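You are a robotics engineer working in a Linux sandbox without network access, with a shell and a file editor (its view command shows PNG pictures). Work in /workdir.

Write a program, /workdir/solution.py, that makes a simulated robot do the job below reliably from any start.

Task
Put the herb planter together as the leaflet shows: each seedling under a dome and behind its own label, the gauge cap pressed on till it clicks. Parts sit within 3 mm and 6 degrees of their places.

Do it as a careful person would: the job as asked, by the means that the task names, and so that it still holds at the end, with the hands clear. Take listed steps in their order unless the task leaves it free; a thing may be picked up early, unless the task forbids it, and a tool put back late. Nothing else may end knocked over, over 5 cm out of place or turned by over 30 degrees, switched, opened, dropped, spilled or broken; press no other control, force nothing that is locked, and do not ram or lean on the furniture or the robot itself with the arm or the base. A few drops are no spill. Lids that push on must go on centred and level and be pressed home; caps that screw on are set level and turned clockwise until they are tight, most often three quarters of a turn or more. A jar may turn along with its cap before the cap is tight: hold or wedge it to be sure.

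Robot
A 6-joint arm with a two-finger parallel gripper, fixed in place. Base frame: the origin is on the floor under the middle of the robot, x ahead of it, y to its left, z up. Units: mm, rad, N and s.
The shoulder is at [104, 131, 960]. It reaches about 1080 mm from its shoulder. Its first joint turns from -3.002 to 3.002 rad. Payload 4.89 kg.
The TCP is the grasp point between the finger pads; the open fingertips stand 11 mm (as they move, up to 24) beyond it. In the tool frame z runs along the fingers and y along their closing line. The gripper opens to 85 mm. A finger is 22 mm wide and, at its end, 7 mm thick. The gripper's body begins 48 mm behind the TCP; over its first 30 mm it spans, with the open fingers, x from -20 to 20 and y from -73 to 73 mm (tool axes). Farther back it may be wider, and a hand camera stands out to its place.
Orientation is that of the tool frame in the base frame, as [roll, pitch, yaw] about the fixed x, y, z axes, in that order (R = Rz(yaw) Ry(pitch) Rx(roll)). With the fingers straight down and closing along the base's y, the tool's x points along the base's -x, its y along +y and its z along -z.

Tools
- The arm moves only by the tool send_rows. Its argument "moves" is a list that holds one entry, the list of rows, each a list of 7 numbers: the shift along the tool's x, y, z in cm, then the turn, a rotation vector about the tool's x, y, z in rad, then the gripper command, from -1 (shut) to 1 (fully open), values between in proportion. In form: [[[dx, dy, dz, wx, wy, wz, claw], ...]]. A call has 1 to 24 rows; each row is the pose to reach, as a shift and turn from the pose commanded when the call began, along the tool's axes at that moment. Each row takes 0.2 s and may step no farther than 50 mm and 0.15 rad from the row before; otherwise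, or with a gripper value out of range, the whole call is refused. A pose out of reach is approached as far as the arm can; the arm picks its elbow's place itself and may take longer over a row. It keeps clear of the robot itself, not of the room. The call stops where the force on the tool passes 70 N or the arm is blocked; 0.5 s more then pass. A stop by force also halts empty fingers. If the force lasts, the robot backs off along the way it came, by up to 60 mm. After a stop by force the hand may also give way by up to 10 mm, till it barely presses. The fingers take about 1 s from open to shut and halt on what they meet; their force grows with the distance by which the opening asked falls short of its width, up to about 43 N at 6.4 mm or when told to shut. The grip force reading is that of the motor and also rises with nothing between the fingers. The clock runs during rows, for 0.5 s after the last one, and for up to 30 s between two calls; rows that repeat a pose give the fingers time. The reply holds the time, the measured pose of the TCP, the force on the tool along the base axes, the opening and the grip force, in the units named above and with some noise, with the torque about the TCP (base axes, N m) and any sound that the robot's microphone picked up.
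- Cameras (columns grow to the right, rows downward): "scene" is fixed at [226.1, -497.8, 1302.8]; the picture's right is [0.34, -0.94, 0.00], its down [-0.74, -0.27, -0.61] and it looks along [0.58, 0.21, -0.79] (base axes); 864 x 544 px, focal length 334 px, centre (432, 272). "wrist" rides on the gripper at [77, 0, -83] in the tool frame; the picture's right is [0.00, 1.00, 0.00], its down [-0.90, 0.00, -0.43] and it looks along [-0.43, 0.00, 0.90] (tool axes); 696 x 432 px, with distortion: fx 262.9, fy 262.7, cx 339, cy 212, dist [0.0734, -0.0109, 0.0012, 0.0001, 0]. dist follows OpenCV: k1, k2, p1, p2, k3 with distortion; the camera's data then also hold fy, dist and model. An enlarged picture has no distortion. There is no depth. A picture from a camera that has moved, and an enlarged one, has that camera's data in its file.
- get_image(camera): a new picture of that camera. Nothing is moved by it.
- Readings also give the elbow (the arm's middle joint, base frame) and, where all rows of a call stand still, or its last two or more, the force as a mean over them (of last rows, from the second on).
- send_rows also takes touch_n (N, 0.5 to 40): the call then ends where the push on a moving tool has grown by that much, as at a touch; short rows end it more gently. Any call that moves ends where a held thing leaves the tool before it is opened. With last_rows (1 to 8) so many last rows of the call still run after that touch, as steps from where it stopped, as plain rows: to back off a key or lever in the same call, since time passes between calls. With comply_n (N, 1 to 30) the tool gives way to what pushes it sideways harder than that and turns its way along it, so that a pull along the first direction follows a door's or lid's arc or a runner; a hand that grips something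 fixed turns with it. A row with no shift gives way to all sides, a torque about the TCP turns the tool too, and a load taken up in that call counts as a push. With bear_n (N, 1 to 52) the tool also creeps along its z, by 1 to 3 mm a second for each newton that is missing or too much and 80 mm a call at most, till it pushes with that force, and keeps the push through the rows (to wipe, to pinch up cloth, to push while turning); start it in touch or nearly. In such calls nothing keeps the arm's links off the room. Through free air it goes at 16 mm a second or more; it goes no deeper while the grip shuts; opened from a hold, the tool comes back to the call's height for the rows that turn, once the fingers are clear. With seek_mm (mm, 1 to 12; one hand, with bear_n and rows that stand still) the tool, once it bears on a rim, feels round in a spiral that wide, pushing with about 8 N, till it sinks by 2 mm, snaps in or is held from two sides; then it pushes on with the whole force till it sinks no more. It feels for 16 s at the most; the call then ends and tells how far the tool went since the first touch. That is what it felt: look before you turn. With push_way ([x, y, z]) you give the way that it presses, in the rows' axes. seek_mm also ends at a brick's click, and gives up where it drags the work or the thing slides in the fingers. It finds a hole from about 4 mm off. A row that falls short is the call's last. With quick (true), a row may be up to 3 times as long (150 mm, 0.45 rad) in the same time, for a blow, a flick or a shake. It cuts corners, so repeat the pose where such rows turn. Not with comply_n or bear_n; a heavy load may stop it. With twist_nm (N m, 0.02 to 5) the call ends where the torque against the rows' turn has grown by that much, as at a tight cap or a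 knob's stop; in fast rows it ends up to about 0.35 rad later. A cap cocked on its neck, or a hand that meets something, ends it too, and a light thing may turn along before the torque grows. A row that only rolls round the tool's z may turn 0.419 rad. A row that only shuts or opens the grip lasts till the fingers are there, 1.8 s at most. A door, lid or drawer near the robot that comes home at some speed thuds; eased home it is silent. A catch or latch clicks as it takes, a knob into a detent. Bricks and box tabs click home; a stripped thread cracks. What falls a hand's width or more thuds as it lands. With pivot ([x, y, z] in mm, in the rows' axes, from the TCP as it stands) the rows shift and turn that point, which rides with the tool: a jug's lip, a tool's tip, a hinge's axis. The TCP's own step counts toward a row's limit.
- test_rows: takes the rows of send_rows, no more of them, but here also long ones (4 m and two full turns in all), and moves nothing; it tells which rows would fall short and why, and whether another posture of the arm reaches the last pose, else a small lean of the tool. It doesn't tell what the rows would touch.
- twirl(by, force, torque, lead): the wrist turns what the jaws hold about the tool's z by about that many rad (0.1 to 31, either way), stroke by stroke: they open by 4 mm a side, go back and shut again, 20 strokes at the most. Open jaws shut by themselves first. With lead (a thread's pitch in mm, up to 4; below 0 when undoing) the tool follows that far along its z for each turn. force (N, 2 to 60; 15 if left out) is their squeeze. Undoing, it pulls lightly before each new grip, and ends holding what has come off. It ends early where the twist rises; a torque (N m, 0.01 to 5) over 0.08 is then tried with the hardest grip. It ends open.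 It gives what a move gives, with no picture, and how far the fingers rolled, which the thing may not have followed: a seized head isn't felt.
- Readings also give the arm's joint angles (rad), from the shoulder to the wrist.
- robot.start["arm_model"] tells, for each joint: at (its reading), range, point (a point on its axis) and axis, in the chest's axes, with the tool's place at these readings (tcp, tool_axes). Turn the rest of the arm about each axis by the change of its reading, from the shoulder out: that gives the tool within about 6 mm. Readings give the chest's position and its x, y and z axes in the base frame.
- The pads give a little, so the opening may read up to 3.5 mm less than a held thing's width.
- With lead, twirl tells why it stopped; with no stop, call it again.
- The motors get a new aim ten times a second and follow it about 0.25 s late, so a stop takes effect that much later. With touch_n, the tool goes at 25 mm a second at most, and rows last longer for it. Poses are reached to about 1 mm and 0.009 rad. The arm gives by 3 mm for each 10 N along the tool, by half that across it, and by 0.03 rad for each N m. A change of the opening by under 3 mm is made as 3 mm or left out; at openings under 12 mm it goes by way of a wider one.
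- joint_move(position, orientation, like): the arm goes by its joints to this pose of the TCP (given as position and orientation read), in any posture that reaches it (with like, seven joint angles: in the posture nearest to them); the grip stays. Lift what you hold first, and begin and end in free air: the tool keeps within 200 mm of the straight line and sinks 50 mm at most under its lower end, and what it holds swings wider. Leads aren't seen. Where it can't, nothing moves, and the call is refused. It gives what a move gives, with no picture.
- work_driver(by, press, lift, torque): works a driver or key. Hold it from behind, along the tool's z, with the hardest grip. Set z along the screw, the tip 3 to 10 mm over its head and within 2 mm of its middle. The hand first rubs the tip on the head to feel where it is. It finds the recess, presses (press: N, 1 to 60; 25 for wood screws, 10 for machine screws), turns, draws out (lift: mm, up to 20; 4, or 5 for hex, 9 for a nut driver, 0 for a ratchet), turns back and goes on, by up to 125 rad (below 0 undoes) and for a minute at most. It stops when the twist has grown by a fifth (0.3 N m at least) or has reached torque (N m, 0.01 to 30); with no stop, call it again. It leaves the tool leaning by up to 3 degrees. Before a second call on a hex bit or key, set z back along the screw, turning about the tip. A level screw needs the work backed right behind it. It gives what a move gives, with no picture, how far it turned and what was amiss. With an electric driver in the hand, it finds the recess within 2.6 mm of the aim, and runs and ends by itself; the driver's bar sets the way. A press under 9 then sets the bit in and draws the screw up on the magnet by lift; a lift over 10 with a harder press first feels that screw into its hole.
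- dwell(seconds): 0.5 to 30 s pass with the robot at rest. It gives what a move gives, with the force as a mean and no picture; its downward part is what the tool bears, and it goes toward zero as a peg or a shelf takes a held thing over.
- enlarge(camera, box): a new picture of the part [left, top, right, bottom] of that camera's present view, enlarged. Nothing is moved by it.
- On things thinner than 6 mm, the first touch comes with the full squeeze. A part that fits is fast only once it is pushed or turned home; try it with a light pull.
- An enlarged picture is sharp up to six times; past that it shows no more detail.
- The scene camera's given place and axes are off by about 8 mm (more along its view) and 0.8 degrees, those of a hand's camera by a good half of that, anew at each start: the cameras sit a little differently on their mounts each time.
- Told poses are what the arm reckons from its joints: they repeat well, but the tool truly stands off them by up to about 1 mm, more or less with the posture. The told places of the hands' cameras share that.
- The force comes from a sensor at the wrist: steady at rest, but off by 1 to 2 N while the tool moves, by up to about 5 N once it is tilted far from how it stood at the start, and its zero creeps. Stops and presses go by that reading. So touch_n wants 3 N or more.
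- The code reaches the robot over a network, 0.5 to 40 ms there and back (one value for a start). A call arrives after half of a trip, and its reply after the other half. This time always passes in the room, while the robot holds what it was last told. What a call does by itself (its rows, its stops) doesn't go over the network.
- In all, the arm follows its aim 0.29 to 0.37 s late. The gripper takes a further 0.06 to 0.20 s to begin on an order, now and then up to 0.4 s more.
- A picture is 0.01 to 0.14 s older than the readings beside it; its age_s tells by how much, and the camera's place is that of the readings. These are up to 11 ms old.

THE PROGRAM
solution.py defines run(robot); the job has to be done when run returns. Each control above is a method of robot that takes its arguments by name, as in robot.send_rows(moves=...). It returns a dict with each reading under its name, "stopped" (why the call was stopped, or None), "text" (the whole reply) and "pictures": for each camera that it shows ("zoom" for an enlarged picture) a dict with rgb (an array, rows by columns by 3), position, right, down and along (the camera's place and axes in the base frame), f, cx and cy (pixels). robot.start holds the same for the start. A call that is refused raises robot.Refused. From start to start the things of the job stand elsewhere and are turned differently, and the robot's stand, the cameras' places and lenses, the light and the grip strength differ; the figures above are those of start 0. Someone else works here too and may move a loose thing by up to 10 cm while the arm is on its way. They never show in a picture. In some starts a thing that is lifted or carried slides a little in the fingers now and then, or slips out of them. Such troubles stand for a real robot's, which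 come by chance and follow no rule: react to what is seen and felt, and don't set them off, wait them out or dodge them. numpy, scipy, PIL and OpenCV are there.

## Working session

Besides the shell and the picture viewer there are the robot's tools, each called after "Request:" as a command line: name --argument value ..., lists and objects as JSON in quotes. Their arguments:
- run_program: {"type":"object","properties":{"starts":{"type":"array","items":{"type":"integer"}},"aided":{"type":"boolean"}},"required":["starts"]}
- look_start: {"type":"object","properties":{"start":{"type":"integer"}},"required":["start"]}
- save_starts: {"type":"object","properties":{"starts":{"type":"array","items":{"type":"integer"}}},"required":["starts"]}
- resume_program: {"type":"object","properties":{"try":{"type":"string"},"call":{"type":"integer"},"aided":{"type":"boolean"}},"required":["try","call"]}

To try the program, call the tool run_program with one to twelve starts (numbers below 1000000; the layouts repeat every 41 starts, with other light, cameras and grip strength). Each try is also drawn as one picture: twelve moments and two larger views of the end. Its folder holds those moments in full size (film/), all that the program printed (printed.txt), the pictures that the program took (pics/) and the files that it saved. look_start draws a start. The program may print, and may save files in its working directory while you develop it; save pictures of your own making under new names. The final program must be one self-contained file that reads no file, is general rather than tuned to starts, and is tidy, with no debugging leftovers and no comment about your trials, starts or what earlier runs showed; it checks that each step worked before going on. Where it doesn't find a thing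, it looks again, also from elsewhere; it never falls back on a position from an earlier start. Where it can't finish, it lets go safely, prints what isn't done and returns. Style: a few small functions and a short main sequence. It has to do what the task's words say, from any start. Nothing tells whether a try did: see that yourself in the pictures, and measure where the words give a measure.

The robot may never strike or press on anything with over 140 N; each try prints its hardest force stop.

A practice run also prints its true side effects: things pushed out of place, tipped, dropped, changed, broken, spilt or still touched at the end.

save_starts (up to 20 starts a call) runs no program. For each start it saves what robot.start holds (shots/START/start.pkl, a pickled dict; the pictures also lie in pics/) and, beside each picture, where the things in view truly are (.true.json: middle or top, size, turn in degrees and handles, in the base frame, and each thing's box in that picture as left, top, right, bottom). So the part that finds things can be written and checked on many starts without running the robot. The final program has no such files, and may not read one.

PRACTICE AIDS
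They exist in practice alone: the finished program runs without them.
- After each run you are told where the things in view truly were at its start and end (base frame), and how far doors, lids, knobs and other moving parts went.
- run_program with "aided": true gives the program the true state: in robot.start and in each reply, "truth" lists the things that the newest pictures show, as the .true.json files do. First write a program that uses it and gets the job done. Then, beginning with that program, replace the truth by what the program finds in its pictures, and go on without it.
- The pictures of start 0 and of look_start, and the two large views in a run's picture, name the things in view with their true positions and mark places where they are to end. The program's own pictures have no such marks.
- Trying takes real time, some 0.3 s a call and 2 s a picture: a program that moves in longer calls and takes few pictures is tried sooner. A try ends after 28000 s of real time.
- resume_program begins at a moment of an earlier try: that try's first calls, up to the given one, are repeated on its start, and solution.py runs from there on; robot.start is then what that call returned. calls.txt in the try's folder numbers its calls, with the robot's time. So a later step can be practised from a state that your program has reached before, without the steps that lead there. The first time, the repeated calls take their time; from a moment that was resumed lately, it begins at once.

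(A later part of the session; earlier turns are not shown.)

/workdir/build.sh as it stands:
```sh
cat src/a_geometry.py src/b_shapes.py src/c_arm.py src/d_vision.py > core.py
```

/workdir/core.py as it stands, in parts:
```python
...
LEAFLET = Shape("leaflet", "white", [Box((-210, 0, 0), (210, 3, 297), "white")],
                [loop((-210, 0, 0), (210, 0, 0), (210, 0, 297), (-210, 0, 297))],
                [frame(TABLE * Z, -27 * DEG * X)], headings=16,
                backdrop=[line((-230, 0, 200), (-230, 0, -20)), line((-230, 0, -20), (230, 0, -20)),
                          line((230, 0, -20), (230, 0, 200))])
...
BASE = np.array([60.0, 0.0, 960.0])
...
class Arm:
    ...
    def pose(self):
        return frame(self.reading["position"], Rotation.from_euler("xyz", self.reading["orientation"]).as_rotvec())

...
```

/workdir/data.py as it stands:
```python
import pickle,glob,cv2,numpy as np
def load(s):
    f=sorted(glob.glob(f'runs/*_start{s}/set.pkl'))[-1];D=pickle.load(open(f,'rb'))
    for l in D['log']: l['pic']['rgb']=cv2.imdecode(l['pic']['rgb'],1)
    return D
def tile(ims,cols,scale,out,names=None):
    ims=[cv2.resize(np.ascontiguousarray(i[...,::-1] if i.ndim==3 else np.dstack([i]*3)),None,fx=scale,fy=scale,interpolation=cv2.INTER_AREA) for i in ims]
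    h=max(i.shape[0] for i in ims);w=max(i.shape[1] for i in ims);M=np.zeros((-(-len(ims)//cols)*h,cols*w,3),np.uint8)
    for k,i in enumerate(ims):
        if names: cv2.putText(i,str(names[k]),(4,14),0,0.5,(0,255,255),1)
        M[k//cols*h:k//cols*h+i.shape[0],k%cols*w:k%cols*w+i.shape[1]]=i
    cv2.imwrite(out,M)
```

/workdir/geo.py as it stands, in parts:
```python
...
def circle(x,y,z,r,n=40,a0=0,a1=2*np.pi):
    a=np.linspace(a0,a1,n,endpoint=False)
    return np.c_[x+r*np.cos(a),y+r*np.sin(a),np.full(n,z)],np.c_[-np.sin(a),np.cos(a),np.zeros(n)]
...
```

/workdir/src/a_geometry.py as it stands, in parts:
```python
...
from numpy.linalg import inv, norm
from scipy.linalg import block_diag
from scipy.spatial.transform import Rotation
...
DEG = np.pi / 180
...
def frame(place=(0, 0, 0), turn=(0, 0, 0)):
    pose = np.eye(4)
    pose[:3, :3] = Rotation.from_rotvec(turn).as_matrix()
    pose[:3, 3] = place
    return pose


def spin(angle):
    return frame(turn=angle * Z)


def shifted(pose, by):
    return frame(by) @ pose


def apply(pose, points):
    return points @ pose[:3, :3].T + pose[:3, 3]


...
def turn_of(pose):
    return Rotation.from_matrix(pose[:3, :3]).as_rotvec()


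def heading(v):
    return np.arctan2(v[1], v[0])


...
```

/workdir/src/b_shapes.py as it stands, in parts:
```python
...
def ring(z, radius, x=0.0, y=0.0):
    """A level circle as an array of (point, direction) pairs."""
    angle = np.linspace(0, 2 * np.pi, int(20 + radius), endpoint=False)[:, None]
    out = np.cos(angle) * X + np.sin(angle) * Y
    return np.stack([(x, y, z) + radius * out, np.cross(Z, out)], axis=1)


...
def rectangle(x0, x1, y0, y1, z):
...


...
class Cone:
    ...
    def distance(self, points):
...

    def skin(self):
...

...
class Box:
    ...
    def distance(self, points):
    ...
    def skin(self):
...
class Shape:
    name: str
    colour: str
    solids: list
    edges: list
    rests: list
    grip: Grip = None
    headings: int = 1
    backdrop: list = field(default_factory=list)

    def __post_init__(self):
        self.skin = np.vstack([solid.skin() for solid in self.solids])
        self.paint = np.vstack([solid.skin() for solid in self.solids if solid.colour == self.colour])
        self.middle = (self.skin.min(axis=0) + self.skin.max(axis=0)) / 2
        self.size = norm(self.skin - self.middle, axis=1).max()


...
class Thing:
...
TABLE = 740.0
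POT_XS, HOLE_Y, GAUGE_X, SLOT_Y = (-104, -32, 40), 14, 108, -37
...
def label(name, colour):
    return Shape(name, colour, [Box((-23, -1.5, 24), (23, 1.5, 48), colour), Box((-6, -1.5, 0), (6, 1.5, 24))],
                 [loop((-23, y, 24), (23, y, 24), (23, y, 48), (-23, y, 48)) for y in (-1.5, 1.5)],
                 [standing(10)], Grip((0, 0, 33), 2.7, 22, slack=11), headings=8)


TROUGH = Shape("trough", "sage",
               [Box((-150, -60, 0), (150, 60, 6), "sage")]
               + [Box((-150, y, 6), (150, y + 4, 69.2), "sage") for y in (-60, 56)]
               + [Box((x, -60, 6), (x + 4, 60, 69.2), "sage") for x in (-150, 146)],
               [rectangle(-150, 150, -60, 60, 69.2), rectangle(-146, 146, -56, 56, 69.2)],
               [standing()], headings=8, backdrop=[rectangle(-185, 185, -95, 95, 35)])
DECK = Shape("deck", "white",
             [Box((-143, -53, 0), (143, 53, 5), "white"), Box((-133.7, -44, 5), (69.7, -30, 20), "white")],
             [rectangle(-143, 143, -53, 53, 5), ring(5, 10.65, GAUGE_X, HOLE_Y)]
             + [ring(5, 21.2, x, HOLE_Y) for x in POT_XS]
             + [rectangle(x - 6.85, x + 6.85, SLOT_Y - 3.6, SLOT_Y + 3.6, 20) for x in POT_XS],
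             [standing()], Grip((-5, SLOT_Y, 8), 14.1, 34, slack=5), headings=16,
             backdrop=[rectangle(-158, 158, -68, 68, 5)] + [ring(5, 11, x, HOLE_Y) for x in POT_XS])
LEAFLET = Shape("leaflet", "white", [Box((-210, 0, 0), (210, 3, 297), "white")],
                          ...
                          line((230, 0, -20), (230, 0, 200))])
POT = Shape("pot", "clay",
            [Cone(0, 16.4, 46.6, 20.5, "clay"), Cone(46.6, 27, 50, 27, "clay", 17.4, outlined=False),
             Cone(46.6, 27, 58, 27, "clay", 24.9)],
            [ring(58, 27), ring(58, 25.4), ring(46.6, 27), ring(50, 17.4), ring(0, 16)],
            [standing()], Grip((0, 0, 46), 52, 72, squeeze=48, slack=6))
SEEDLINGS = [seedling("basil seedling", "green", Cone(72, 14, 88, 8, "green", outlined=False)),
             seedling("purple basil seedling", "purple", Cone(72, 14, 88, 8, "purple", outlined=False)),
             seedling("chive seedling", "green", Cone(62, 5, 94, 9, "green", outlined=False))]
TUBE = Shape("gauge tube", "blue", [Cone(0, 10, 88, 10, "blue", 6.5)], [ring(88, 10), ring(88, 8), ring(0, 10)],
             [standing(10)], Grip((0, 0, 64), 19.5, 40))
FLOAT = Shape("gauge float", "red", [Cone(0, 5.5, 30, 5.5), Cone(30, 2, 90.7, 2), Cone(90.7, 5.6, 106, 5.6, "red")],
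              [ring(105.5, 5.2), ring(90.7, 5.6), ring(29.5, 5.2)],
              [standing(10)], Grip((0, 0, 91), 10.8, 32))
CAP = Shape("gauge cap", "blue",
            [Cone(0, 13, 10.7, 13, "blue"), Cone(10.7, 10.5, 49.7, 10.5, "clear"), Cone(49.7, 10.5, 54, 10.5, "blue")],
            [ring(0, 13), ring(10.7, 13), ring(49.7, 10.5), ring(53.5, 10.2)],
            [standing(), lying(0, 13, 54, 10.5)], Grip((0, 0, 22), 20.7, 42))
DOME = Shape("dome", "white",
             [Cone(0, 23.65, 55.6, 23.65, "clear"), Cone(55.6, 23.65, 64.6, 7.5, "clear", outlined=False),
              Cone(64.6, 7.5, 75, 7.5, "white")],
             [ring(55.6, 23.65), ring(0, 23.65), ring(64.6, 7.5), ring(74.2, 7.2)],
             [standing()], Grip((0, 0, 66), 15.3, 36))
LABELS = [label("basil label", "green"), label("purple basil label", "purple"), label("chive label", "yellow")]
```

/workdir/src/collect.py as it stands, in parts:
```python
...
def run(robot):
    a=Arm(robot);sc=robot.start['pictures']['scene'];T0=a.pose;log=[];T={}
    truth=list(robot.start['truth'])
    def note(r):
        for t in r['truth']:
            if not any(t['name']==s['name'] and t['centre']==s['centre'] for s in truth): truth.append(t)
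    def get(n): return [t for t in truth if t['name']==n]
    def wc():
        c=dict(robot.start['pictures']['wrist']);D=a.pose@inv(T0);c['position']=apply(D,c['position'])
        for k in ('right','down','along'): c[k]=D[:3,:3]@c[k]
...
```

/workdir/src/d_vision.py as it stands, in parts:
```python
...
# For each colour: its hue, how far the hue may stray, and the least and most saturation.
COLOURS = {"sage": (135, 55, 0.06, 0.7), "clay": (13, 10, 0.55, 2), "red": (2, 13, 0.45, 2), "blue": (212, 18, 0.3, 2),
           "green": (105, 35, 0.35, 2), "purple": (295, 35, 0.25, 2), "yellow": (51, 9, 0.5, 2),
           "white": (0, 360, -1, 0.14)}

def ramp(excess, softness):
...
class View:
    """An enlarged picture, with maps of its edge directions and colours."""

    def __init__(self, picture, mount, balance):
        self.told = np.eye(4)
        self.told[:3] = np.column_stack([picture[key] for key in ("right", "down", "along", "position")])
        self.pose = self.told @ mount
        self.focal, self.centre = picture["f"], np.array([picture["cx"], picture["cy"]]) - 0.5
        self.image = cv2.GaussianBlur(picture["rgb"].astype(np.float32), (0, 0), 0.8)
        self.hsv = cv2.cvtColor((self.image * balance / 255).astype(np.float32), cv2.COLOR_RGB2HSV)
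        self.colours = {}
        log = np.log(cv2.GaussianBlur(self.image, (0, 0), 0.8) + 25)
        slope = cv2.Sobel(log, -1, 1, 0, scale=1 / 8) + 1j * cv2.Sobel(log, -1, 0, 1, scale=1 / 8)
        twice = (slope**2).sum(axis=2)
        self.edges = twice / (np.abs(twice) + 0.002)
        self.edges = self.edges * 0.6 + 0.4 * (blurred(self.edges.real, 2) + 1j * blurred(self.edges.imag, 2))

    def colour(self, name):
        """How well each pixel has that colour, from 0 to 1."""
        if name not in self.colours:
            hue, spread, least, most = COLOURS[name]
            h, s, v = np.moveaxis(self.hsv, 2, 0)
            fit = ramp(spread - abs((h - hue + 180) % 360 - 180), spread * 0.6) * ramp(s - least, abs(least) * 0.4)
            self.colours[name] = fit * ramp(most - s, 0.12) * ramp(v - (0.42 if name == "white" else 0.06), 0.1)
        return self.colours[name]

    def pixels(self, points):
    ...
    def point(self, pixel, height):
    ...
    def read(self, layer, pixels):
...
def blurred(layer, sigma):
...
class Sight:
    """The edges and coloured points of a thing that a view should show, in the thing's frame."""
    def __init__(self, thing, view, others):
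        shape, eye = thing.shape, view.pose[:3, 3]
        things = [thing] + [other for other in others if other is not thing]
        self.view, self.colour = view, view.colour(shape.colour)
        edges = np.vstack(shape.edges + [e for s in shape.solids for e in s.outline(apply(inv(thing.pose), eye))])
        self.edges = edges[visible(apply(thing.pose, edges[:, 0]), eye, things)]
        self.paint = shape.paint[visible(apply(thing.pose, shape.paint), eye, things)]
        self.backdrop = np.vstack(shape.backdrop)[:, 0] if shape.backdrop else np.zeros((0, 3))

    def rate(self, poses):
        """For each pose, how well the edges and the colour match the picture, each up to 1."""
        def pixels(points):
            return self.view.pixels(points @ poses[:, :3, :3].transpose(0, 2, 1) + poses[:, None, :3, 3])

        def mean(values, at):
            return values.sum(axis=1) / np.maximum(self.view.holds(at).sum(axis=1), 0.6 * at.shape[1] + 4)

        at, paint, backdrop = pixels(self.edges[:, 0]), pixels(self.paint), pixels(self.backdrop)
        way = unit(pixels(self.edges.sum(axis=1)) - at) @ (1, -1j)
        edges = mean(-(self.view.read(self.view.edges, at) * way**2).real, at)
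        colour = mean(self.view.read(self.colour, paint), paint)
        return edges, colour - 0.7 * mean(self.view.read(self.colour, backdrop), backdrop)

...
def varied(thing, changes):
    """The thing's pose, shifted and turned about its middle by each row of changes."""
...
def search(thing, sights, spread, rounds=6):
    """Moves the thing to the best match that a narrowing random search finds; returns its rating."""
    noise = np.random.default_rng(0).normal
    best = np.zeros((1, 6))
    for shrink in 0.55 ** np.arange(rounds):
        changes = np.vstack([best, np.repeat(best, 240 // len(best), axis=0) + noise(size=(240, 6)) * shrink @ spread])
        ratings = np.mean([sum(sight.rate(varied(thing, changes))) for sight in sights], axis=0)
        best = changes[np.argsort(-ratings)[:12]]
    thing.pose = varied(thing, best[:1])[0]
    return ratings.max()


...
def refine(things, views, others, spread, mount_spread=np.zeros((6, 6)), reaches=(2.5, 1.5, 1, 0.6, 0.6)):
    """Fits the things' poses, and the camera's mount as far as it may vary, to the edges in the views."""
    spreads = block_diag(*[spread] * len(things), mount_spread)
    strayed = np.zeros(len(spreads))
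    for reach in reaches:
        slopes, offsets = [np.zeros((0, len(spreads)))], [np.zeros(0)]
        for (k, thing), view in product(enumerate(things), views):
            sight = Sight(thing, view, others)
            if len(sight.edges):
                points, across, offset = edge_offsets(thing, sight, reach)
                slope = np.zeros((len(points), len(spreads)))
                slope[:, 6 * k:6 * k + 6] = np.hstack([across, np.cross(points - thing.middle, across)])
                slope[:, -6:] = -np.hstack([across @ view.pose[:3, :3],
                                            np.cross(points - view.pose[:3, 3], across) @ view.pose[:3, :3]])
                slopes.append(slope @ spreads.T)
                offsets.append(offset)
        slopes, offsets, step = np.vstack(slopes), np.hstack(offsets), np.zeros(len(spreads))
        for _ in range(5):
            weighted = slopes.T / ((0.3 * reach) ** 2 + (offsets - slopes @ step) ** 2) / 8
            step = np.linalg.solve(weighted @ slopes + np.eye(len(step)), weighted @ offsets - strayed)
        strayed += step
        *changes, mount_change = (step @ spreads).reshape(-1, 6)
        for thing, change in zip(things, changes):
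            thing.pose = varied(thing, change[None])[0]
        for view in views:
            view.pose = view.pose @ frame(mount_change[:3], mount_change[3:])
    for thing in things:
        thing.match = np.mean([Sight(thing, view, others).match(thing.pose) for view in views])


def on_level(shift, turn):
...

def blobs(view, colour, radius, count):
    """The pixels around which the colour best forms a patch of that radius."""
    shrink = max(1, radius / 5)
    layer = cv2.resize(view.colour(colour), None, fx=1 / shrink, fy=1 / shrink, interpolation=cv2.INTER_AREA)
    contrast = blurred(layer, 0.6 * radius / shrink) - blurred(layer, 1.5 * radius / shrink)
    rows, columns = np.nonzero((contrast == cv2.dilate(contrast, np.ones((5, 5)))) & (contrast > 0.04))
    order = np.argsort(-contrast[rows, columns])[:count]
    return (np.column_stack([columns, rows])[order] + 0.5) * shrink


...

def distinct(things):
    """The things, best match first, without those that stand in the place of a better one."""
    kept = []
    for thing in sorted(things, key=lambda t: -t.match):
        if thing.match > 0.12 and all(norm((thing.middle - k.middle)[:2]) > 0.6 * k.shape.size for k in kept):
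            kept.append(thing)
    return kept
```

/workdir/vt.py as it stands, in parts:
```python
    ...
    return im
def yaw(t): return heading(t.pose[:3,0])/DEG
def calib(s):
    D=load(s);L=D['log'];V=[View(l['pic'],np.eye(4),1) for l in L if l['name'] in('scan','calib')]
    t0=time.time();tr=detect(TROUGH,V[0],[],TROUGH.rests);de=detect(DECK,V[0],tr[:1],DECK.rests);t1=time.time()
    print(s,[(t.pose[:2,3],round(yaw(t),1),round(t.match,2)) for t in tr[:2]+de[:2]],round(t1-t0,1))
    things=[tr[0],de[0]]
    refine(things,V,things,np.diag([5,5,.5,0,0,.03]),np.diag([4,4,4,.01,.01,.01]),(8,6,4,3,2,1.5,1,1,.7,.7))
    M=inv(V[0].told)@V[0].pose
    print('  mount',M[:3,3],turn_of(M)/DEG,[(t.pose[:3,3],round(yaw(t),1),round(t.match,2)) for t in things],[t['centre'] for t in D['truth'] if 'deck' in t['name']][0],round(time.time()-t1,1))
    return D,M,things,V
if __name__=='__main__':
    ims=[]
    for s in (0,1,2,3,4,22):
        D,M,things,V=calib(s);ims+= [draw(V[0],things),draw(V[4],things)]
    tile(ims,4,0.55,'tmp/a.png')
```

View /workdir/tmp/a.png

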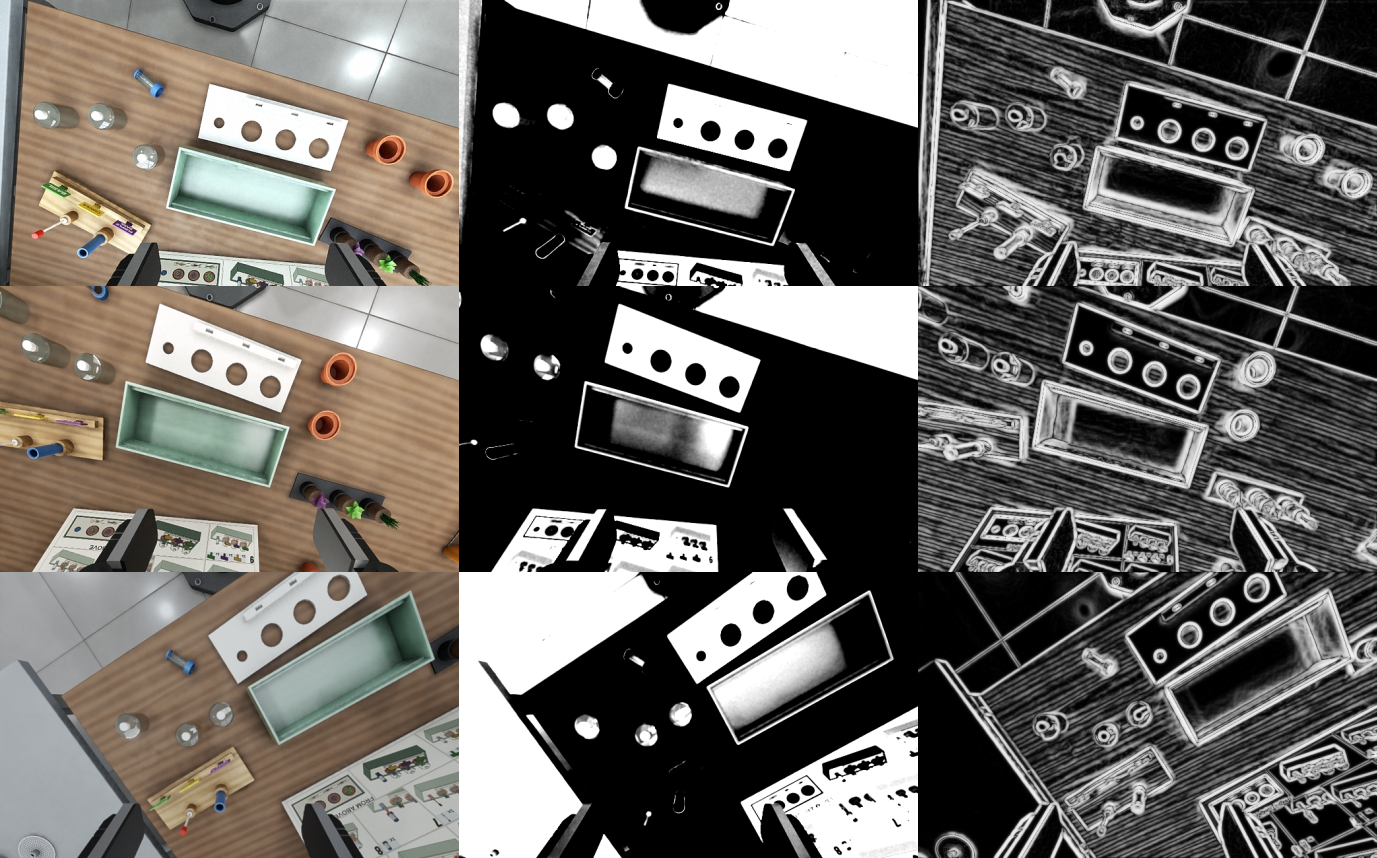

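```bash
cd /workdir && python3 - <<'E'
s=open('src/d_vision.py').read()
a=s.index("def blobs(");b=s.index("def distinct(")
s=s[:a]+'''def guesses(shape, view, rest):
    """Poses at which the shape's colour forms a patch like the shape's own, the likeliest first."""
    centre = apply(rest, shape.paint).mean(axis=0)
    count = 1 if shape.round and rest[2, 2] > 0.8 else 24
    poses = [spin(2 * np.pi * k / count) @ shifted(rest, -centre) for k in range(count)]
    middle = view.point(np.array(view.image.shape[1::-1]) / 2, centre[2])
    patches = np.array([view.pixels(middle + apply(pose, shape.paint)) - view.pixels(middle) for pose in poses])
    shrink = max(1, np.percentile(norm(patches, axis=2), 95) / 12)
    layer = cv2.resize(view.colour(shape.colour), None, fx=1 / shrink, fy=1 / shrink, interpolation=cv2.INTER_AREA)
    responses = []
    for patch in patches / shrink:
        kernel = np.histogram2d(*patch.T[::-1], bins=np.arange(-30.5, 31), density=True)[0]
        kernel = blurred(kernel, 1) - blurred(kernel, min(6, 1.3 * patch.std()))
        responses.append(cv2.filter2D(layer, -1, kernel, borderType=cv2.BORDER_CONSTANT))
    responses = np.array(responses)
    peaks = (responses == maximum_filter(responses, (5, 9, 9), mode="wrap")) & (responses > max(0.04, responses.max() / 3))
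    return [shifted(poses[k], view.point((np.array([column, row]) + 0.5) * shrink, centre[2]))
            for k, row, column in np.argwhere(peaks)[np.argsort(-responses[peaks])]]


def detect(shape, view, others, rests):
    """The things of that shape that the view shows in one of the resting poses."""
    found = []
    for rest in rests:
        spread = on_level(2 + 0.06 * shape.size, 0 if shape.round and rest[2, 2] > 0.8 else 0.12)
        things = [Thing(shape, pose) for pose in guesses(shape, view, rest)]
        for thing in [t for t in things if all(other.distance(t.middle) > 8 for other in others)][:12]:
            if search(thing, [Sight(thing, view, others)], spread) > 0.5:
                refine([thing], [view], others, spread)
                found.append(thing)
    return distinct(found)


'''+s[b:]
s=s.replace('''        self.backdrop = np.vstack(shape.backdrop)[:, 0] if shape.backdrop else np.zeros((0, 3))
''','')
s=s.replace("at, paint, backdrop = pixels(self.edges[:, 0]), pixels(self.paint), pixels(self.backdrop)","at, paint = pixels(self.edges[:, 0]), pixels(self.paint)")
s=s.replace('''        colour = mean(self.view.read(self.colour, paint), paint)
        return edges, colour - 0.7 * mean(self.view.read(self.colour, backdrop), backdrop)''','''        return edges, mean(self.view.read(self.colour, paint), paint)''')
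s=s.replace('''            self.colours[name] = fit * ramp(most - s, 0.12) * ramp(v - (0.42 if name == "white" else 0.06), 0.1)''','''            light = ramp(v - 0.55, 0.6) if name == "white" else ramp(v - 0.06, 0.1)
            self.colours[name] = fit * ramp(most - s, 0.12) * light''')
s=s.replace("+ 0.002)","+ 0.003)")
open('src/d_vision.py','w').write(s)
s=open('src/b_shapes.py').read()
s=s.replace('''    headings: int = 1
    backdrop: list = field(default_factory=list)
''','')
s=s.replace("        self.skin = np.vstack([solid.skin() for solid in self.solids])","        self.round = isinstance(self.solids[0], Cone)\n        self.skin = np.vstack([solid.skin() for solid in self.solids])")
s=s.replace(", headings=8)",")").replace(", headings=8, backdrop=[rectangle(-185, 185, -95, 95, 35)])",")")
s=s.replace(''', headings=16,
             backdrop=[rectangle(-158, 158, -68, 68, 5)] + [ring(5, 11, x, HOLE_Y) for x in POT_XS])''',")")
a=s.index(", headings=16,");b=s.index("POT = Shape");s=s[:a]+")\n"+s[b:]
open('src/b_shapes.py','w').write(s)
E
sed -i 's/^from scipy.linalg import block_diag/from scipy.linalg import block_diag\nfrom scipy.ndimage import maximum_filter/' src/a_geometry.py; sh build.sh; sed -i 's/return heading(t.pose\[:3,0\])\/DEG/return float(heading(t.pose[:3,0])\/DEG)/; s/round(t.match,2)/round(float(t.match),2)/g' vt.py; python3 vt.py
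```

```text
0 [(array([ 596.6 , -283.23]), -134.8, 0.88), (array([ 469.54, -283.29]), 135.3, 0.36), (array([ 451.72, -200.99]), -133.4, 0.87), (array([ 719.67, -731.26]), -69.7, 0.16)] 3.1
  mount [-0.58 -0.94 -1.54] [-0.42 -0.08 -0.11] [(array([ 597.67, -285.25,  739.78]), -134.7, 0.76), (array([ 452.96, -203.77,  740.22]), -133.3, 0.84)] [453.0, -204.0, 750.0] 1.3
1 [(array([ 627.68, -322.25]), -134.6, 0.78), (array([ 503.22, -320.19]), -44.7, 0.35), (array([ 499.59, -232.12]), -133.3, 0.72), (array([ 870.56, -467.06]), 45.0, 0.18)] 2.9
  mount [-0.3   4.5  -4.52] [0.22 0.29 0.07] [(array([ 632.19, -320.21,  739.64]), -134.7, 0.69), (array([ 500.56, -229.92,  740.14]), -133.1, 0.8)] [501.0, -230.0, 750.0] 1.4
2 [(array([ 748.8 , -352.48]), 44.8, 0.8), (array([ 813.06, -525.33]), 134.1, 0.21), (array([ 661.78, -246.68]), -133.9, 0.76), (array([ 905.69, -500.34]), -125.7, 0.2)] 3.1
  mount [-2.73  1.64 -0.99] [ 0.23 -0.19 -0.12] [(array([ 746.16, -356.24,  740.58]), 44.9, 0.61), (array([ 658.5 , -250.24,  740.8 ]), -133.8, 0.45)] [650.0, -251.0, 750.0] 1.5
3 [(array([ 632.13, -390.84]), 45.0, 0.86), (array([ 504.28, -391.61]), -44.9, 0.2), (array([ 635.26, -185.32]), -134.0, 0.78), (array([638.94,  30.59]), -134.6, 0.15)] 3.2
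  mount [2.37 1.17 2.49] [-0.06 -0.44  0.08] [(array([ 632.72, -392.73,  740.09]), 44.9, 0.59), (array([ 636.83, -187.95,  740.2 ]), -134.0, 0.8)] [636.0, -187.0, 750.0] 1.3
4 [(array([ 629.58, -386.32]), -134.7, 0.66), (array([ 501.14, -382.74]), -44.6, 0.2), (array([ 524.64, -282.26]), -139.1, 0.73), (array([ 720.53, -822.31]), -66.6, 0.25)] 2.8
  mount [-3.05  1.68 -8.88] [-0.85  0.3  -0.2 ] [(array([ 632.66, -390.59,  739.67]), -134.6, 0.76), (array([ 528.57, -286.58,  739.89]), -138.8, 0.82)] [529.0, -287.0, 750.0] 1.4
22 [(array([ 674.2, -137.3]), -90.1, 0.8), (array([582.37, -46.93]), -0.3, 0.38), (array([ 536.09, -153.  ]), -86.5, 0.79)] 2.8
  mount [ 3.88 -2.47 -8.41] [-0.5  -0.02 -0.22] [(array([ 674.56, -129.23,  739.88]), -89.8, 0.78), (array([ 536.31, -148.76,  740.16]), -86.3, 0.82)] [536.0, -149.0, 750.0] 1.4
```

```bash
cd /workdir && cat >> src/d_vision.py <<'E'


def fit_mount(views, sightings):
    """How the camera truly sits on the hand, from where one thing seems to lie in several views."""
    thing = Thing(sightings[0].shape, sightings[0].pose)
    points = thing.shape.skin
    pixels = [view.pixels(apply(seen.pose, points)) for view, seen in zip(views, sightings)]

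    def errors(x):
        thing.pose = varied(sightings[0], x[None, 6:] * (1, 1, 0, 0, 0, 1))[0]
        for view in views:
            view.pose = view.told @ frame(x[:3], x[3:6])
        return np.hstack([(view.pixels(apply(thing.pose, points)) - at).ravel() for view, at in zip(views, pixels)])

    errors(least_squares(errors, np.zeros(12), x_scale=[1, 1, 1, 0.003, 0.003, 0.003] * 2).x)
    refine([thing], views, [], np.diag([3, 3, 0.3, 0.002, 0.002, 0.03]), np.diag([3, 3, 3, 0.01, 0.01, 0.01]))
    return inv(views[0].told) @ views[0].pose, thing
E
sed -i 's/^from scipy.ndimage import maximum_filter/from scipy.ndimage import maximum_filter\nfrom scipy.optimize import least_squares/' src/a_geometry.py; sh build.sh
python3 - <<'E'
s=open('/workdir/vt.py').read()
a=s.index("def calib(s)")
s=s[:a]+'''def calib(s):
    D=load(s);L=D['log'];V=[View(l['pic'],np.eye(4),1) for l in L if l['name'] in('scan','calib')]
    t0=time.time();tr=detect(TROUGH,V[0],[],TROUGH.rests)[0];de=detect(DECK,V[0],[tr],DECK.rests)[0]
    S=[]
    for v in V:
        t=Thing(DECK,de.pose);search(t,[Sight(t,v,[])],on_level(8,.02));refine([t],[v],[],np.diag([5,5,5,.01,.01,.02]));S.append(t)
    M,de=fit_mount(V,S);search(tr,[Sight(tr,V[0],[])],on_level(8,.02));refine([tr],V,[],on_level(3,.02))
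    print(s,'mount',M[:3,3],turn_of(M)/DEG,[round(float(t.match),2) for t in S],[(t.pose[:3,3],round(yaw(t),1),round(float(t.match),2)) for t in (tr,de)],[t['centre'] for t in D['truth'] if 'deck' in t['name']][0],round(time.time()-t0,1))
    return D,M,[tr,de],V
NAMES={'planter pot':POT,'seedling dome':DOME,'gauge cap':CAP,'gauge tube':TUBE,'gauge float':FLOAT,**{k.name:k for k in SEEDLINGS+LABELS}}
if __name__=='__main__':
    out={}
    for s in (0,1,2,3,4,22):
        D,M,things,V=calib(s);out[s]=(M,[t.pose for t in things])
    pickle.dump(out,open('tmp/cal.pkl','wb'))
'''
open('/workdir/vt.py','w').write(s)
E
python3 vt.py
cat > vt2.py <<'E'
from vt import *
C=pickle.load(open('tmp/cal.pkl','rb'))
import sys
for s in map(int,sys.argv[1:]):
    D=load(s);M,(p0,p1)=C[s];known=[Thing(TROUGH,p0),Thing(DECK,p1)];V=[View(l['pic'],M,1) for l in D['log'] if l['name']=='survey']
    print('start',s)
    for name,shape in NAMES.items():
        t0=time.time();F=distinct([t for v in V for t in detect(shape,v,known,shape.rests)]);T=[t['centre'] for t in D['truth'] if t['name']==name]
        print('  %-22s'%name,' '.join('%.2f/%.1f'%(t.match,min(norm((t.middle-c)[:2]) for c in T)) for t in F[:6]),' t=%.1f'%(time.time()-t0))
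E
python3 vt2.py 0 2 22
```

```text
0 mount [-0.76 -0.86 -1.53] [-0.41 -0.06 -0.11] [0.87, 0.86, 0.82, 0.83, 0.84, 0.82] [(array([ 597.67, -285.2 ,  740.  ]), -134.7, 0.75), (array([ 452.92, -203.8 ,  740.28]), -133.4, 0.84)] [453.0, -204.0, 750.0] 4.4
1 mount [-1.05  0.95 -0.1 ] [-0.02  0.5  -0.26] [0.76, 0.82, 0.76, 0.79, 0.85, 0.79] [(array([ 629.84, -320.45,  740.  ]), -134.5, 0.48), (array([ 500.23, -230.31,  735.01]), -132.7, 0.72)] [501.0, -230.0, 750.0] 4.2
2 mount [-5.71 -5.33 -2.58] [ 0.25 -0.29 -0.08] [0.76, 0.1, 0.79, 0.81, 0.82, 0.81] [(array([ 738.  , -355.92,  740.  ]), 44.9, 0.72), (array([ 650.4 , -250.17,  739.64]), -133.9, 0.68)] [650.0, -251.0, 750.0] 4.5
3 mount [2.08 3.7  1.25] [ 0.24 -0.48  0.42] [0.78, 0.8, 0.78, 0.8, 0.82, 0.81] [(array([ 632.55, -392.83,  740.  ]), 44.6, 0.58), (array([ 637.23, -187.73,  742.22]), -134.4, 0.79)] [636.0, -187.0, 750.0] 4.3
4 mount [-2.13 -1.37 -3.99] [-1.05  0.03  0.28] [0.79, 0.85, 0.4, 0.82, 0.58, 0.83] [(array([ 633.74, -389.07,  740.  ]), -135.1, 0.51), (array([ 528.96, -285.95,  734.32]), -139.2, 0.75)] [529.0, -287.0, 750.0] 4.0
22 mount [ 3.33 -5.26 -5.53] [-0.81  0.2  -0.58] [0.81, 0.88, 0.81, 0.83, 0.87, 0.84] [(array([ 673.43, -131.37,  740.  ]), -89.4, 0.61), (array([ 536.21, -148.86,  736.62]), -85.9, 0.8)] [536.0, -149.0, 750.0] 4.0
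start 0
  planter pot            0.85/0.8 0.82/0.4 0.77/1.4 0.17/239.8  t=0.3
  seedling dome          0.58/1.5 0.53/1.1 0.49/1.1 0.23/102.0 0.17/144.0 0.16/239.2  t=3.5
  gauge cap              0.75/0.9 0.68/238.8 0.16/229.7 0.13/35.9 0.12/25.2 0.12/220.0  t=2.7
  gauge tube             0.65/2.4 0.46/234.2 0.45/249.1  t=0.6
  gauge float            0.57/0.8 0.16/768.6 0.15/421.1  t=1.5
  basil seedling         0.46/1.1 0.41/71.0  t=0.5
  purple basil seedling  0.49/1.4 0.16/495.6  t=0.5
  chive seedling         0.61/0.9 0.44/71.6 0.20/533.1  t=0.7
  basil label            0.71/1.8 0.52/845.3 0.21/742.8 0.16/832.5 0.14/750.4 0.14/516.3  t=1.5
  purple basil label     0.58/1.5 0.23/507.7 0.20/496.1 0.16/29.6  t=1.7
  chive label            0.64/1.7 0.16/600.0  t=0.9
start 2
  planter pot            0.72/0.3 0.69/0.4 0.63/0.7 0.21/114.0  t=0.5
  seedling dome          0.55/0.5 0.53/0.9 0.29/144.0 0.16/172.9 0.14/345.9 0.14/478.6  t=3.1
  gauge cap              0.47/354.0 0.44/0.2 0.25/49.5 0.21/30.8 0.15/398.4 0.14/371.8  t=2.0
  gauge tube             0.54/0.8  t=0.4
  gauge float            0.51/0.8 0.16/736.9  t=1.0
  basil seedling         0.55/0.8 0.45/72.2  t=0.5
  purple basil seedling  0.46/6.2  t=0.4
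  chive seedling         0.54/1.0 0.46/73.0 0.16/315.4 0.14/413.5  t=0.6
  basil label            0.65/0.8 0.62/1028.0 0.37/766.2 0.33/1014.3 0.27/749.5 0.18/670.0  t=1.4
  purple basil label     0.56/0.5 0.13/453.3  t=0.8
  chive label            0.51/0.9  t=0.8
start 22
  planter pot            0.80/2.3 0.73/3.2 0.63/1.4 0.23/247.3  t=0.4
  seedling dome          0.57/2.1 0.53/1.3 0.49/1.3 0.29/114.0 0.19/54.0 0.15/434.3  t=3.3
  gauge cap              0.61/286.4 0.59/3.8 0.53/298.1 0.23/679.3 0.21/344.1 0.21/40.2  t=2.3
  gauge tube             0.65/2.5 0.21/262.2  t=0.4
  gauge float            0.50/1.4 0.22/755.9  t=1.0
  basil seedling         0.56/2.5 0.21/72.5  t=0.4
  purple basil seedling  0.52/3.6  t=0.2
  chive seedling         0.69/1.7 0.53/71.3 0.17/455.3  t=0.6
  basil label            0.59/2.0 0.43/1064.3 0.39/1059.9 0.29/711.6 0.23/711.7  t=1.1
  purple basil label     0.49/2.0 0.22/488.4 0.14/471.7  t=1.0
  chive label            0.56/1.1  t=0.7
```

```bash
cd /workdir && cat > vt3.py <<'E'
from vt import *
import json
R={};out={}
for s in range(31):
    S=pickle.load(open(f'shots/{s}/start.pkl','rb'));T=json.load(open(f'shots/{s}/pics/000_scene.true.json'))['things']
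    v=View(S['pictures']['scene'],np.eye(4),1);F=detect(TROUGH,v,[],TROUGH.rests)
    if not F or F[0].match<.3: print(s,'no trough',S['position']);continue
    t=F[0];P=t.pose
    if P[:2,1]@(P[:2,3]-BASE[:2])<0: P=P@spin(np.pi)
    Lf=detect(LEAFLET,v,[t],LEAFLET.rests)
    print(s,np.round(S['position']),P[:2,3].round(),round(heading(P[:3,0])/DEG),round(t.match,2),[(apply(inv(P),l.pose[:3,3])[:2].round(),round(heading((inv(P)@l.pose)[:3,0])/DEG),round(float(l.match),2)) for l in Lf[:1]])
    for o in T: R.setdefault(o['name'].split()[-1],[]).append(apply(inv(P),np.array(o['centre']))[:2])
for k,v in R.items(): print(k,len(v),np.min(v,0).round(),np.max(v,0).round())
im=np.full((700,1400,3),255,np.uint8)
for i,(k,v) in enumerate(R.items()):
    c=tuple(int(x) for x in np.random.default_rng(i).integers(0,220,3));cv2.putText(im,k,(10,20+20*i),0,.6,c,2)
    for x,y in v: cv2.circle(im,(int(700+x),int(420-y)),5,c,-1)
cv2.rectangle(im,(550,360),(850,480),(0,0,0),1)
cv2.imwrite('tmp/a.png',cv2.resize(im,None,fx=.7,fy=.7,interpolation=cv2.INTER_AREA))
E
python3 vt3.py
```

```text
0 [476.   1. 996.] [ 606. -291.] -135 0.7 [(array([287., 611.]), -180, 0.77)]
1 [ 535. -244. 1097.] [ 630. -314.] -135 0.77 [(array([-901.,  463.]), -84, 0.25)]
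2 [ 544.  144. 1079.] [ 738. -356.] -135 0.75 [(array([-44., 174.]), 10, 0.57)]
3 [ 195. -551. 1084.] [ 645. -396.] -134 0.65 [(array([-150.,  292.]), -21, 0.38)]
4 [ 576.   26. 1075.] [ 637. -400.] -135 0.67 [(array([271., 744.]), 180, 0.71)]
5 [ 361. -263. 1062.] [ 743. -287.] -135 0.64 [(array([343., 638.]), 180, 0.66)]
6 [ 364. -329. 1004.] [ 620. -373.] -136 0.57 [(array([ -372., -1190.]), -55, 0.28)]
7 [ 133. -417. 1014.] [ 559. -329.] -135 0.75 [(array([225., 620.]), -179, 0.39)]
8 [ 140. -507. 1051.] [ 644. -390.] -135 0.78 [(array([ 596., -711.]), 0, 0.33)]
9 [ 508. -333. 1004.] [ 545. -302.] -136 0.61 [(array([ 322., -390.]), 93, 0.28)]
10 [ 195. -575. 1006.] [ 697. -243.] -135 0.73 [(array([-16., 208.]), 2, 0.4)]
11 [ 557.   65. 1029.] [ 678. -430.] -135 0.71 [(array([301., 808.]), -167, 0.55)]
12 [ 297. -549. 1058.] [ 692. -324.] -135 0.75 [(array([234., 737.]), -179, 0.86)]
13 [ 604. -116. 1023.] [ 710. -399.] -135 0.73 [(array([378., 602.]), 179, 0.51)]
14 [ 500. -162. 1098.] [ 624. -385.] -135 0.76 [(array([  7., 213.]), 11, 0.36)]
15 [ 232. -557.  996.] [ 694. -395.] -135 0.48 [(array([261., 592.]), 179, 0.35)]
16 [ 448. -157. 1099.] [ 622. -387.] -134 0.68 [(array([474., 630.]), -179, 0.74)]
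17 [ 455.  -22. 1029.] [ 693. -421.] -136 0.62 [(array([169., 843.]), -166, 0.38)]
18 [ 575.    2. 1040.] [ 735. -272.] -135 0.72 [(array([325., 591.]), 179, 0.49)]
19 [ 546. -104. 1100.] [ 627. -325.] -136 0.75 [(array([ -409., -1190.]), -128, 0.3)]
20 [ 363. -242. 1056.] [ 619. -400.] -136 0.72 [(array([ -51., -415.]), -32, 0.35)]
21 [ 219. -590. 1033.] [ 741. -363.] -135 0.77 [(array([-1345.,  -995.]), 24, 0.3)]
22 [ 506. -342. 1085.] [ 679. -140.] -89 0.64 [(array([-744.,  694.]), 179, 0.8)]
23 [ 486. -259. 1046.] [ 692. -320.] -135 0.72 [(array([240., 774.]), -180, 0.84)]
24 [ 400. -467. 1027.] [ 643. -467.] -136 0.74 [(array([-54., 191.]), 0, 0.51)]
25 [ 425. -481. 1048.] [ 583. -359.] -136 0.76 [(array([ 274., 2397.]), 79, 0.34)]
26 [ 577.  122. 1013.] [ 685. -391.] -134 0.49 [(array([512.,  23.]), -91, 0.35)]
27 [ 631.  -15. 1039.] [ 600. -361.] -135 0.71 [(array([233., 608.]), 179, 0.77)]
28 [ 370. -484. 1054.] [ 716. -312.] -134 0.68 [(array([ 31., 193.]), 0, 0.58)]
29 [ 310. -458. 1094.] [ 661. -361.] -135 0.75 [(array([291., 610.]), 180, 0.69)]
30 [ 469. -116. 1062.] [ 751. -277.] -135 0.77 [(array([-628.,  700.]), -174, 0.44)]
deck 31 [-144. -179.] [  45. -125.]
pot 93 [-515. -197.] [ 76. 312.]
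seedling 93 [-438.  -56.] [-171.  138.]
label 93 [200.  -0.] [434. 156.]
dome 93 [ 150. -198.] [443.  14.]
tube 31 [241.  63.] [321. 191.]
float 31 [320.  58.] [399. 156.]
cap 31 [ 174. -210.] [275. -15.]
```

View /workdir/tmp/a.png

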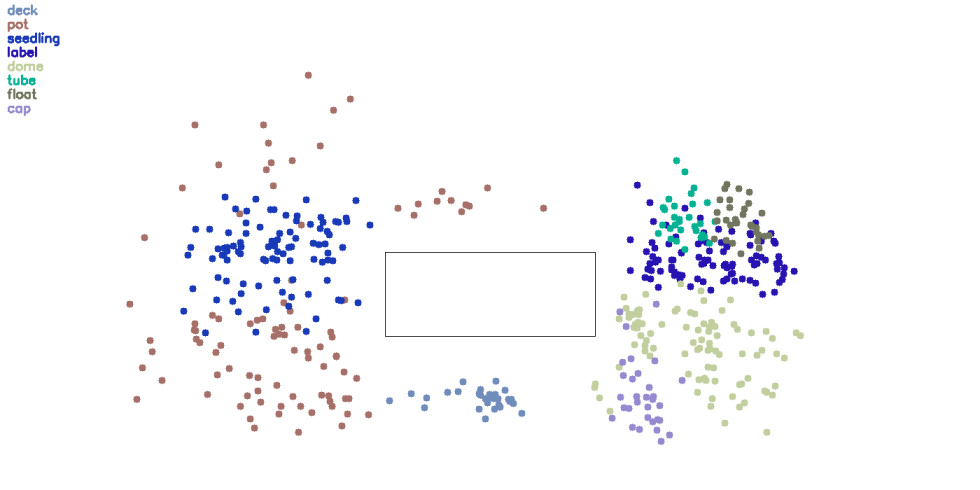

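```bash
cd /workdir && python3 - <<'E'
s=open('src/d_vision.py').read()
s=s.replace("def __init__(self, picture, mount, balance):","def __init__(self, picture, mount, blockers=()):")
s=s.replace("        self.pose = self.told @ mount\n","        self.pose, self.blockers = self.told @ mount, list(blockers)\n")
s=s.replace("cv2.cvtColor((self.image * balance / 255).astype(np.float32), cv2.COLOR_RGB2HSV)","cv2.cvtColor(self.image / 255, cv2.COLOR_RGB2HSV)")
s=s.replace("things = [thing] + [other for other in others if other is not thing]","things = [thing] + view.blockers + [other for other in others if other is not thing]")
s=s.replace("noise(size=(240, 6))","noise(size=(240, len(spread)))")
s=s.replace("[np.zeros((0, len(spreads)))]","[np.zeros((0, len(spreads)))]").replace("slope = np.zeros((len(points), len(spreads)))","slope = np.zeros((len(points), spreads.shape[1]))")
s=s.replace("thing.pose = varied(sightings[0], x[None, 6:] * (1, 1, 0, 0, 0, 1))[0]","thing.pose = frame((x[6], x[7], TABLE), x[8] * Z)")
s=s.replace("""    errors(least_squares(errors, np.zeros(12), x_scale=[1, 1, 1, 0.003, 0.003, 0.003] * 2).x)""","""    guess = [*np.zeros(6), *thing.pose[:2, 3], heading(thing.pose[:3, 0])]
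    errors(least_squares(errors, guess, x_scale="jac").x)""")
s=s.replace('''COLOURS = {"sage": (135, 55, 0.06, 0.7), "clay": (13, 10, 0.55, 2), "red": (2, 13, 0.45, 2), "blue": (212, 18, 0.3, 2),
           "green": (105, 35, 0.35, 2), "purple": (295, 35, 0.25, 2), "yellow": (51, 9, 0.5, 2),
           "white": (0, 360, -1, 0.14)}''','''COLOURS = {"sage": (135, 55, 0.06, 0.7), "clay": (13, 10, 0.55, 2), "red": (2, 13, 0.45, 2), "blue": (212, 18, 0.3, 2),
           "green": (105, 35, 0.35, 2), "purple": (295, 35, 0.25, 2), "yellow": (51, 9, 0.5, 2),
           "white": (0, 360, -1, 0.14)}''')
open('src/d_vision.py','w').write(s)
E
sh build.sh; sed -i 's/np.eye(4),1)/np.eye(4))/; s/,M,1)/,M)/' vt.py vt2.py vt3.py; python3 vt.py
cat > vt4.py <<'E'
from vt import *
C=pickle.load(open('tmp/cal.pkl','rb'));R={}
for s in C:
    D=load(s);M=C[s][0]
    for l in D['log']:
        if l['name'] not in NAMES: continue
        sh=NAMES[l['name']];v=View(l['pic'],M);F=[t for t in detect(sh,v,[],sh.rests) if norm((t.middle-l['P'])[:2])<8]
        if not F: print('none',s,l['name']);continue
        t=F[0];S=Sight(t,v,[]);at=v.pixels(apply(t.pose,S.paint));hsv=v.read(v.hsv[...,0],at),v.read(v.hsv[...,1],at),v.read(v.hsv[...,2],at)
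        ok=v.read(S.colour,at)>.1
        R.setdefault(l['name'],[]).append('%d: m%.2f c%.2f e%.1f h%.0f s%.2f v%.2f/%.2f'%(s,t.match,S.rate(t.pose[None])[1][0],norm((t.middle-l['P'])[:2]),*[np.median(x[ok]) for x in hsv],np.median(v.hsv[...,2])))
for k,v in R.items(): print(k);print('   '+' | '.join(v[::1 if len(v)<8 else 3]))
E
python3 vt4.py
```

```text
0 mount [-0.79 -0.98 -1.48] [-0.42 -0.05 -0.11] [0.87, 0.86, 0.82, 0.83, 0.84, 0.82] [(array([ 597.66, -285.18,  740.  ]), -134.7, 0.75), (array([ 452.92, -203.8 ,  740.15]), -133.4, 0.84)] [453.0, -204.0, 750.0] 4.3
1 mount [-0.42  4.54 -4.48] [0.23 0.31 0.07] [0.76, 0.82, 0.76, 0.79, 0.85, 0.79] [(array([ 632.13, -320.17,  740.  ]), -134.7, 0.68), (array([ 500.56, -229.94,  740.13]), -133.1, 0.8)] [501.0, -230.0, 750.0] 4.0
2 mount [-5.7  -5.13 -2.75] [ 0.26 -0.29 -0.13] [0.76, 0.1, 0.79, 0.81, 0.82, 0.81] [(array([ 738.04, -356.03,  740.  ]), 44.9, 0.73), (array([ 650.38, -250.2 ,  739.85]), -133.9, 0.68)] [650.0, -251.0, 750.0] 4.3
3 mount [2.13 0.96 2.66] [-0.08 -0.39  0.04] [0.78, 0.8, 0.78, 0.8, 0.82, 0.81] [(array([ 632.78, -392.74,  740.  ]), 45.0, 0.59), (array([ 636.79, -188.01,  740.07]), -134.0, 0.8)] [636.0, -187.0, 750.0] 4.4
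4 mount [-3.15  2.14 -8.66] [-0.78  0.35 -0.32] [0.79, 0.85, 0.4, 0.82, 0.58, 0.83] [(array([ 632.83, -390.37,  740.  ]), -134.4, 0.75), (array([ 528.48, -286.75,  739.97]), -138.7, 0.82)] [529.0, -287.0, 750.0] 4.4
22 mount [ 3.93 -2.35 -8.07] [-0.47 -0.01 -0.23] [0.81, 0.88, 0.81, 0.83, 0.87, 0.84] [(array([ 674.52, -129.18,  740.  ]), -89.8, 0.77), (array([ 536.37, -148.66,  740.01]), -86.3, 0.83)] [536.0, -149.0, 750.0] 4.2
none 1 gauge tube
none 3 gauge tube
none 4 gauge tube
none 22 gauge tube
seedling dome
   0: m0.45 c0.89 e1.2 h83 s0.02 v0.94/0.45 | 1: m0.58 c0.74 e1.4 h126 s0.01 v0.96/0.62 | 2: m0.54 c0.86 e0.8 h171 s0.03 v0.91/0.59 | 3: m0.56 c0.78 e0.8 h52 s0.04 v0.90/0.57 | 4: m0.54 c0.82 e0.6 h40 s0.03 v0.80/0.51 | 22: m0.53 c0.86 e0.9 h180 s0.02 v0.85/0.57
basil label
   0: m0.60 c0.85 e0.6 h98 s0.53 v0.41/0.39 | 1: m0.66 c0.50 e0.2 h87 s0.44 v0.64/0.58 | 2: m0.62 c0.68 e0.9 h98 s0.43 v0.50/0.63 | 3: m0.66 c0.57 e0.7 h92 s0.49 v0.52/0.53 | 4: m0.57 c0.71 e0.9 h95 s0.47 v0.50/0.51 | 22: m0.56 c0.58 e1.5 h100 s0.45 v0.51/0.59
gauge float
   0: m0.57 c0.92 e0.9 h8 s0.78 v0.72/0.43 | 1: m0.59 c0.73 e0.4 h9 s0.72 v0.70/0.56 | 2: m0.61 c0.56 e1.0 h10 s0.72 v0.75/0.63 | 3: m0.60 c0.75 e1.1 h9 s0.74 v0.69/0.50 | 4: m0.56 c0.89 e1.1 h8 s0.72 v0.73/0.51 | 22: m0.55 c0.89 e1.4 h8 s0.75 v0.62/0.52
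chive label
   0: m0.58 c0.83 e0.9 h46 s0.66 v0.71/0.51 | 1: m0.41 c0.31 e0.6 h42 s0.67 v0.56/0.50 | 2: m0.61 c0.45 e1.5 h45 s0.70 v0.66/0.61 | 3: m0.67 c0.53 e0.5 h43 s0.62 v0.68/0.51 | 4: m0.54 c0.78 e0.3 h45 s0.65 v0.66/0.50 | 22: m0.47 c0.59 e1.0 h50 s0.58 v0.73/0.60
gauge tube
   0: m0.38 c0.29 e0.7 h214 s0.59 v0.61/0.40 | 2: m0.55 c0.41 e0.9 h214 s0.37 v0.50/0.63
purple basil label
   0: m0.69 c0.85 e0.6 h304 s0.46 v0.34/0.38 | 1: m0.72 c0.53 e0.9 h319 s0.40 v0.37/0.42 | 2: m0.71 c0.55 e0.4 h297 s0.39 v0.34/0.61 | 3: m0.71 c0.50 e1.2 h307 s0.43 v0.38/0.55 | 4: m0.70 c0.74 e0.9 h308 s0.42 v0.40/0.50 | 22: m0.65 c0.55 e0.7 h295 s0.38 v0.61/0.57
gauge cap
   0: m0.71 c0.61 e0.6 h213 s0.56 v0.50/0.40 | 1: m0.74 c0.55 e0.2 h212 s0.50 v0.58/0.51 | 2: m0.55 c0.67 e0.3 h212 s0.42 v0.58/0.63 | 3: m0.76 c0.55 e0.3 h207 s0.49 v0.69/0.55 | 4: m0.72 c0.62 e1.0 h211 s0.45 v0.55/0.54 | 22: m0.50 c0.66 e1.0 h214 s0.43 v0.51/0.55
planter pot
   0: m0.78 c0.80 e0.3 h16 s0.68 v0.47/0.31 | 1: m0.76 c0.79 e0.7 h15 s0.84 v0.43/0.37 | 2: m0.66 c0.48 e5.9 h16 s0.59 v0.51/0.56 | 3: m0.79 c0.60 e1.1 h22 s0.67 v0.62/0.49 | 4: m0.72 c0.84 e1.6 h16 s0.76 v0.46/0.41 | 22: m0.74 c0.51 e0.8 h16 s0.60 v0.55/0.48
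purple basil seedling
   0: m0.52 c0.77 e0.3 h301 s0.43 v0.29/0.38 | 1: m0.42 c0.75 e0.7 h317 s0.51 v0.34/0.48 | 2: m0.51 c0.76 e1.2 h291 s0.38 v0.44/0.54 | 3: m0.50 c0.70 e1.4 h311 s0.46 v0.37/0.46 | 4: m0.50 c0.83 e1.0 h305 s0.40 v0.33/0.42 | 22: m0.56 c0.84 e1.0 h295 s0.42 v0.34/0.44
basil seedling
   0: m0.44 c0.83 e0.7 h101 s0.61 v0.63/0.43 | 1: m0.47 c0.78 e0.7 h93 s0.62 v0.73/0.59 | 2: m0.59 c0.77 e0.6 h103 s0.53 v0.73/0.55 | 3: m0.43 c0.78 e1.4 h97 s0.63 v0.67/0.46 | 4: m0.50 c0.81 e1.0 h100 s0.60 v0.59/0.47 | 22: m0.56 c0.87 e0.6 h102 s0.57 v0.58/0.43
chive seedling
   0: m0.60 c0.54 e0.4 h111 s0.55 v0.16/0.45 | 1: m0.52 c0.41 e0.6 h103 s0.62 v0.10/0.54 | 2: m0.54 c0.70 e0.6 h112 s0.65 v0.16/0.68 | 3: m0.57 c0.64 e1.5 h100 s0.59 v0.15/0.54 | 4: m0.53 c0.70 e1.5 h111 s0.67 v0.14/0.52 | 22: m0.57 c0.73 e0.7 h104 s0.60 v0.13/0.41
```

```bash
cd /workdir && cat > vt5.py <<'E'
from vt import *
C=pickle.load(open('tmp/cal.pkl','rb'));ims=[]
for s,n in [(1,'gauge tube'),(4,'gauge tube'),(1,'chive label'),(2,'planter pot'),(3,'planter pot'),(1,'chive seedling')]:
    D=load(s);M=C[s][0];l=[l for l in D['log'] if l['name']==n][0];sh=NAMES[n];v=View(l['pic'],M)
    ims+=[l['pic']['rgb'][60:380,190:510],(v.colour(sh.colour)*255).astype(np.uint8)[60:380,190:510]]
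tile(ims,6,.75,'tmp/a.png')
E
python3 vt5.py
```

```text
(no output)
```

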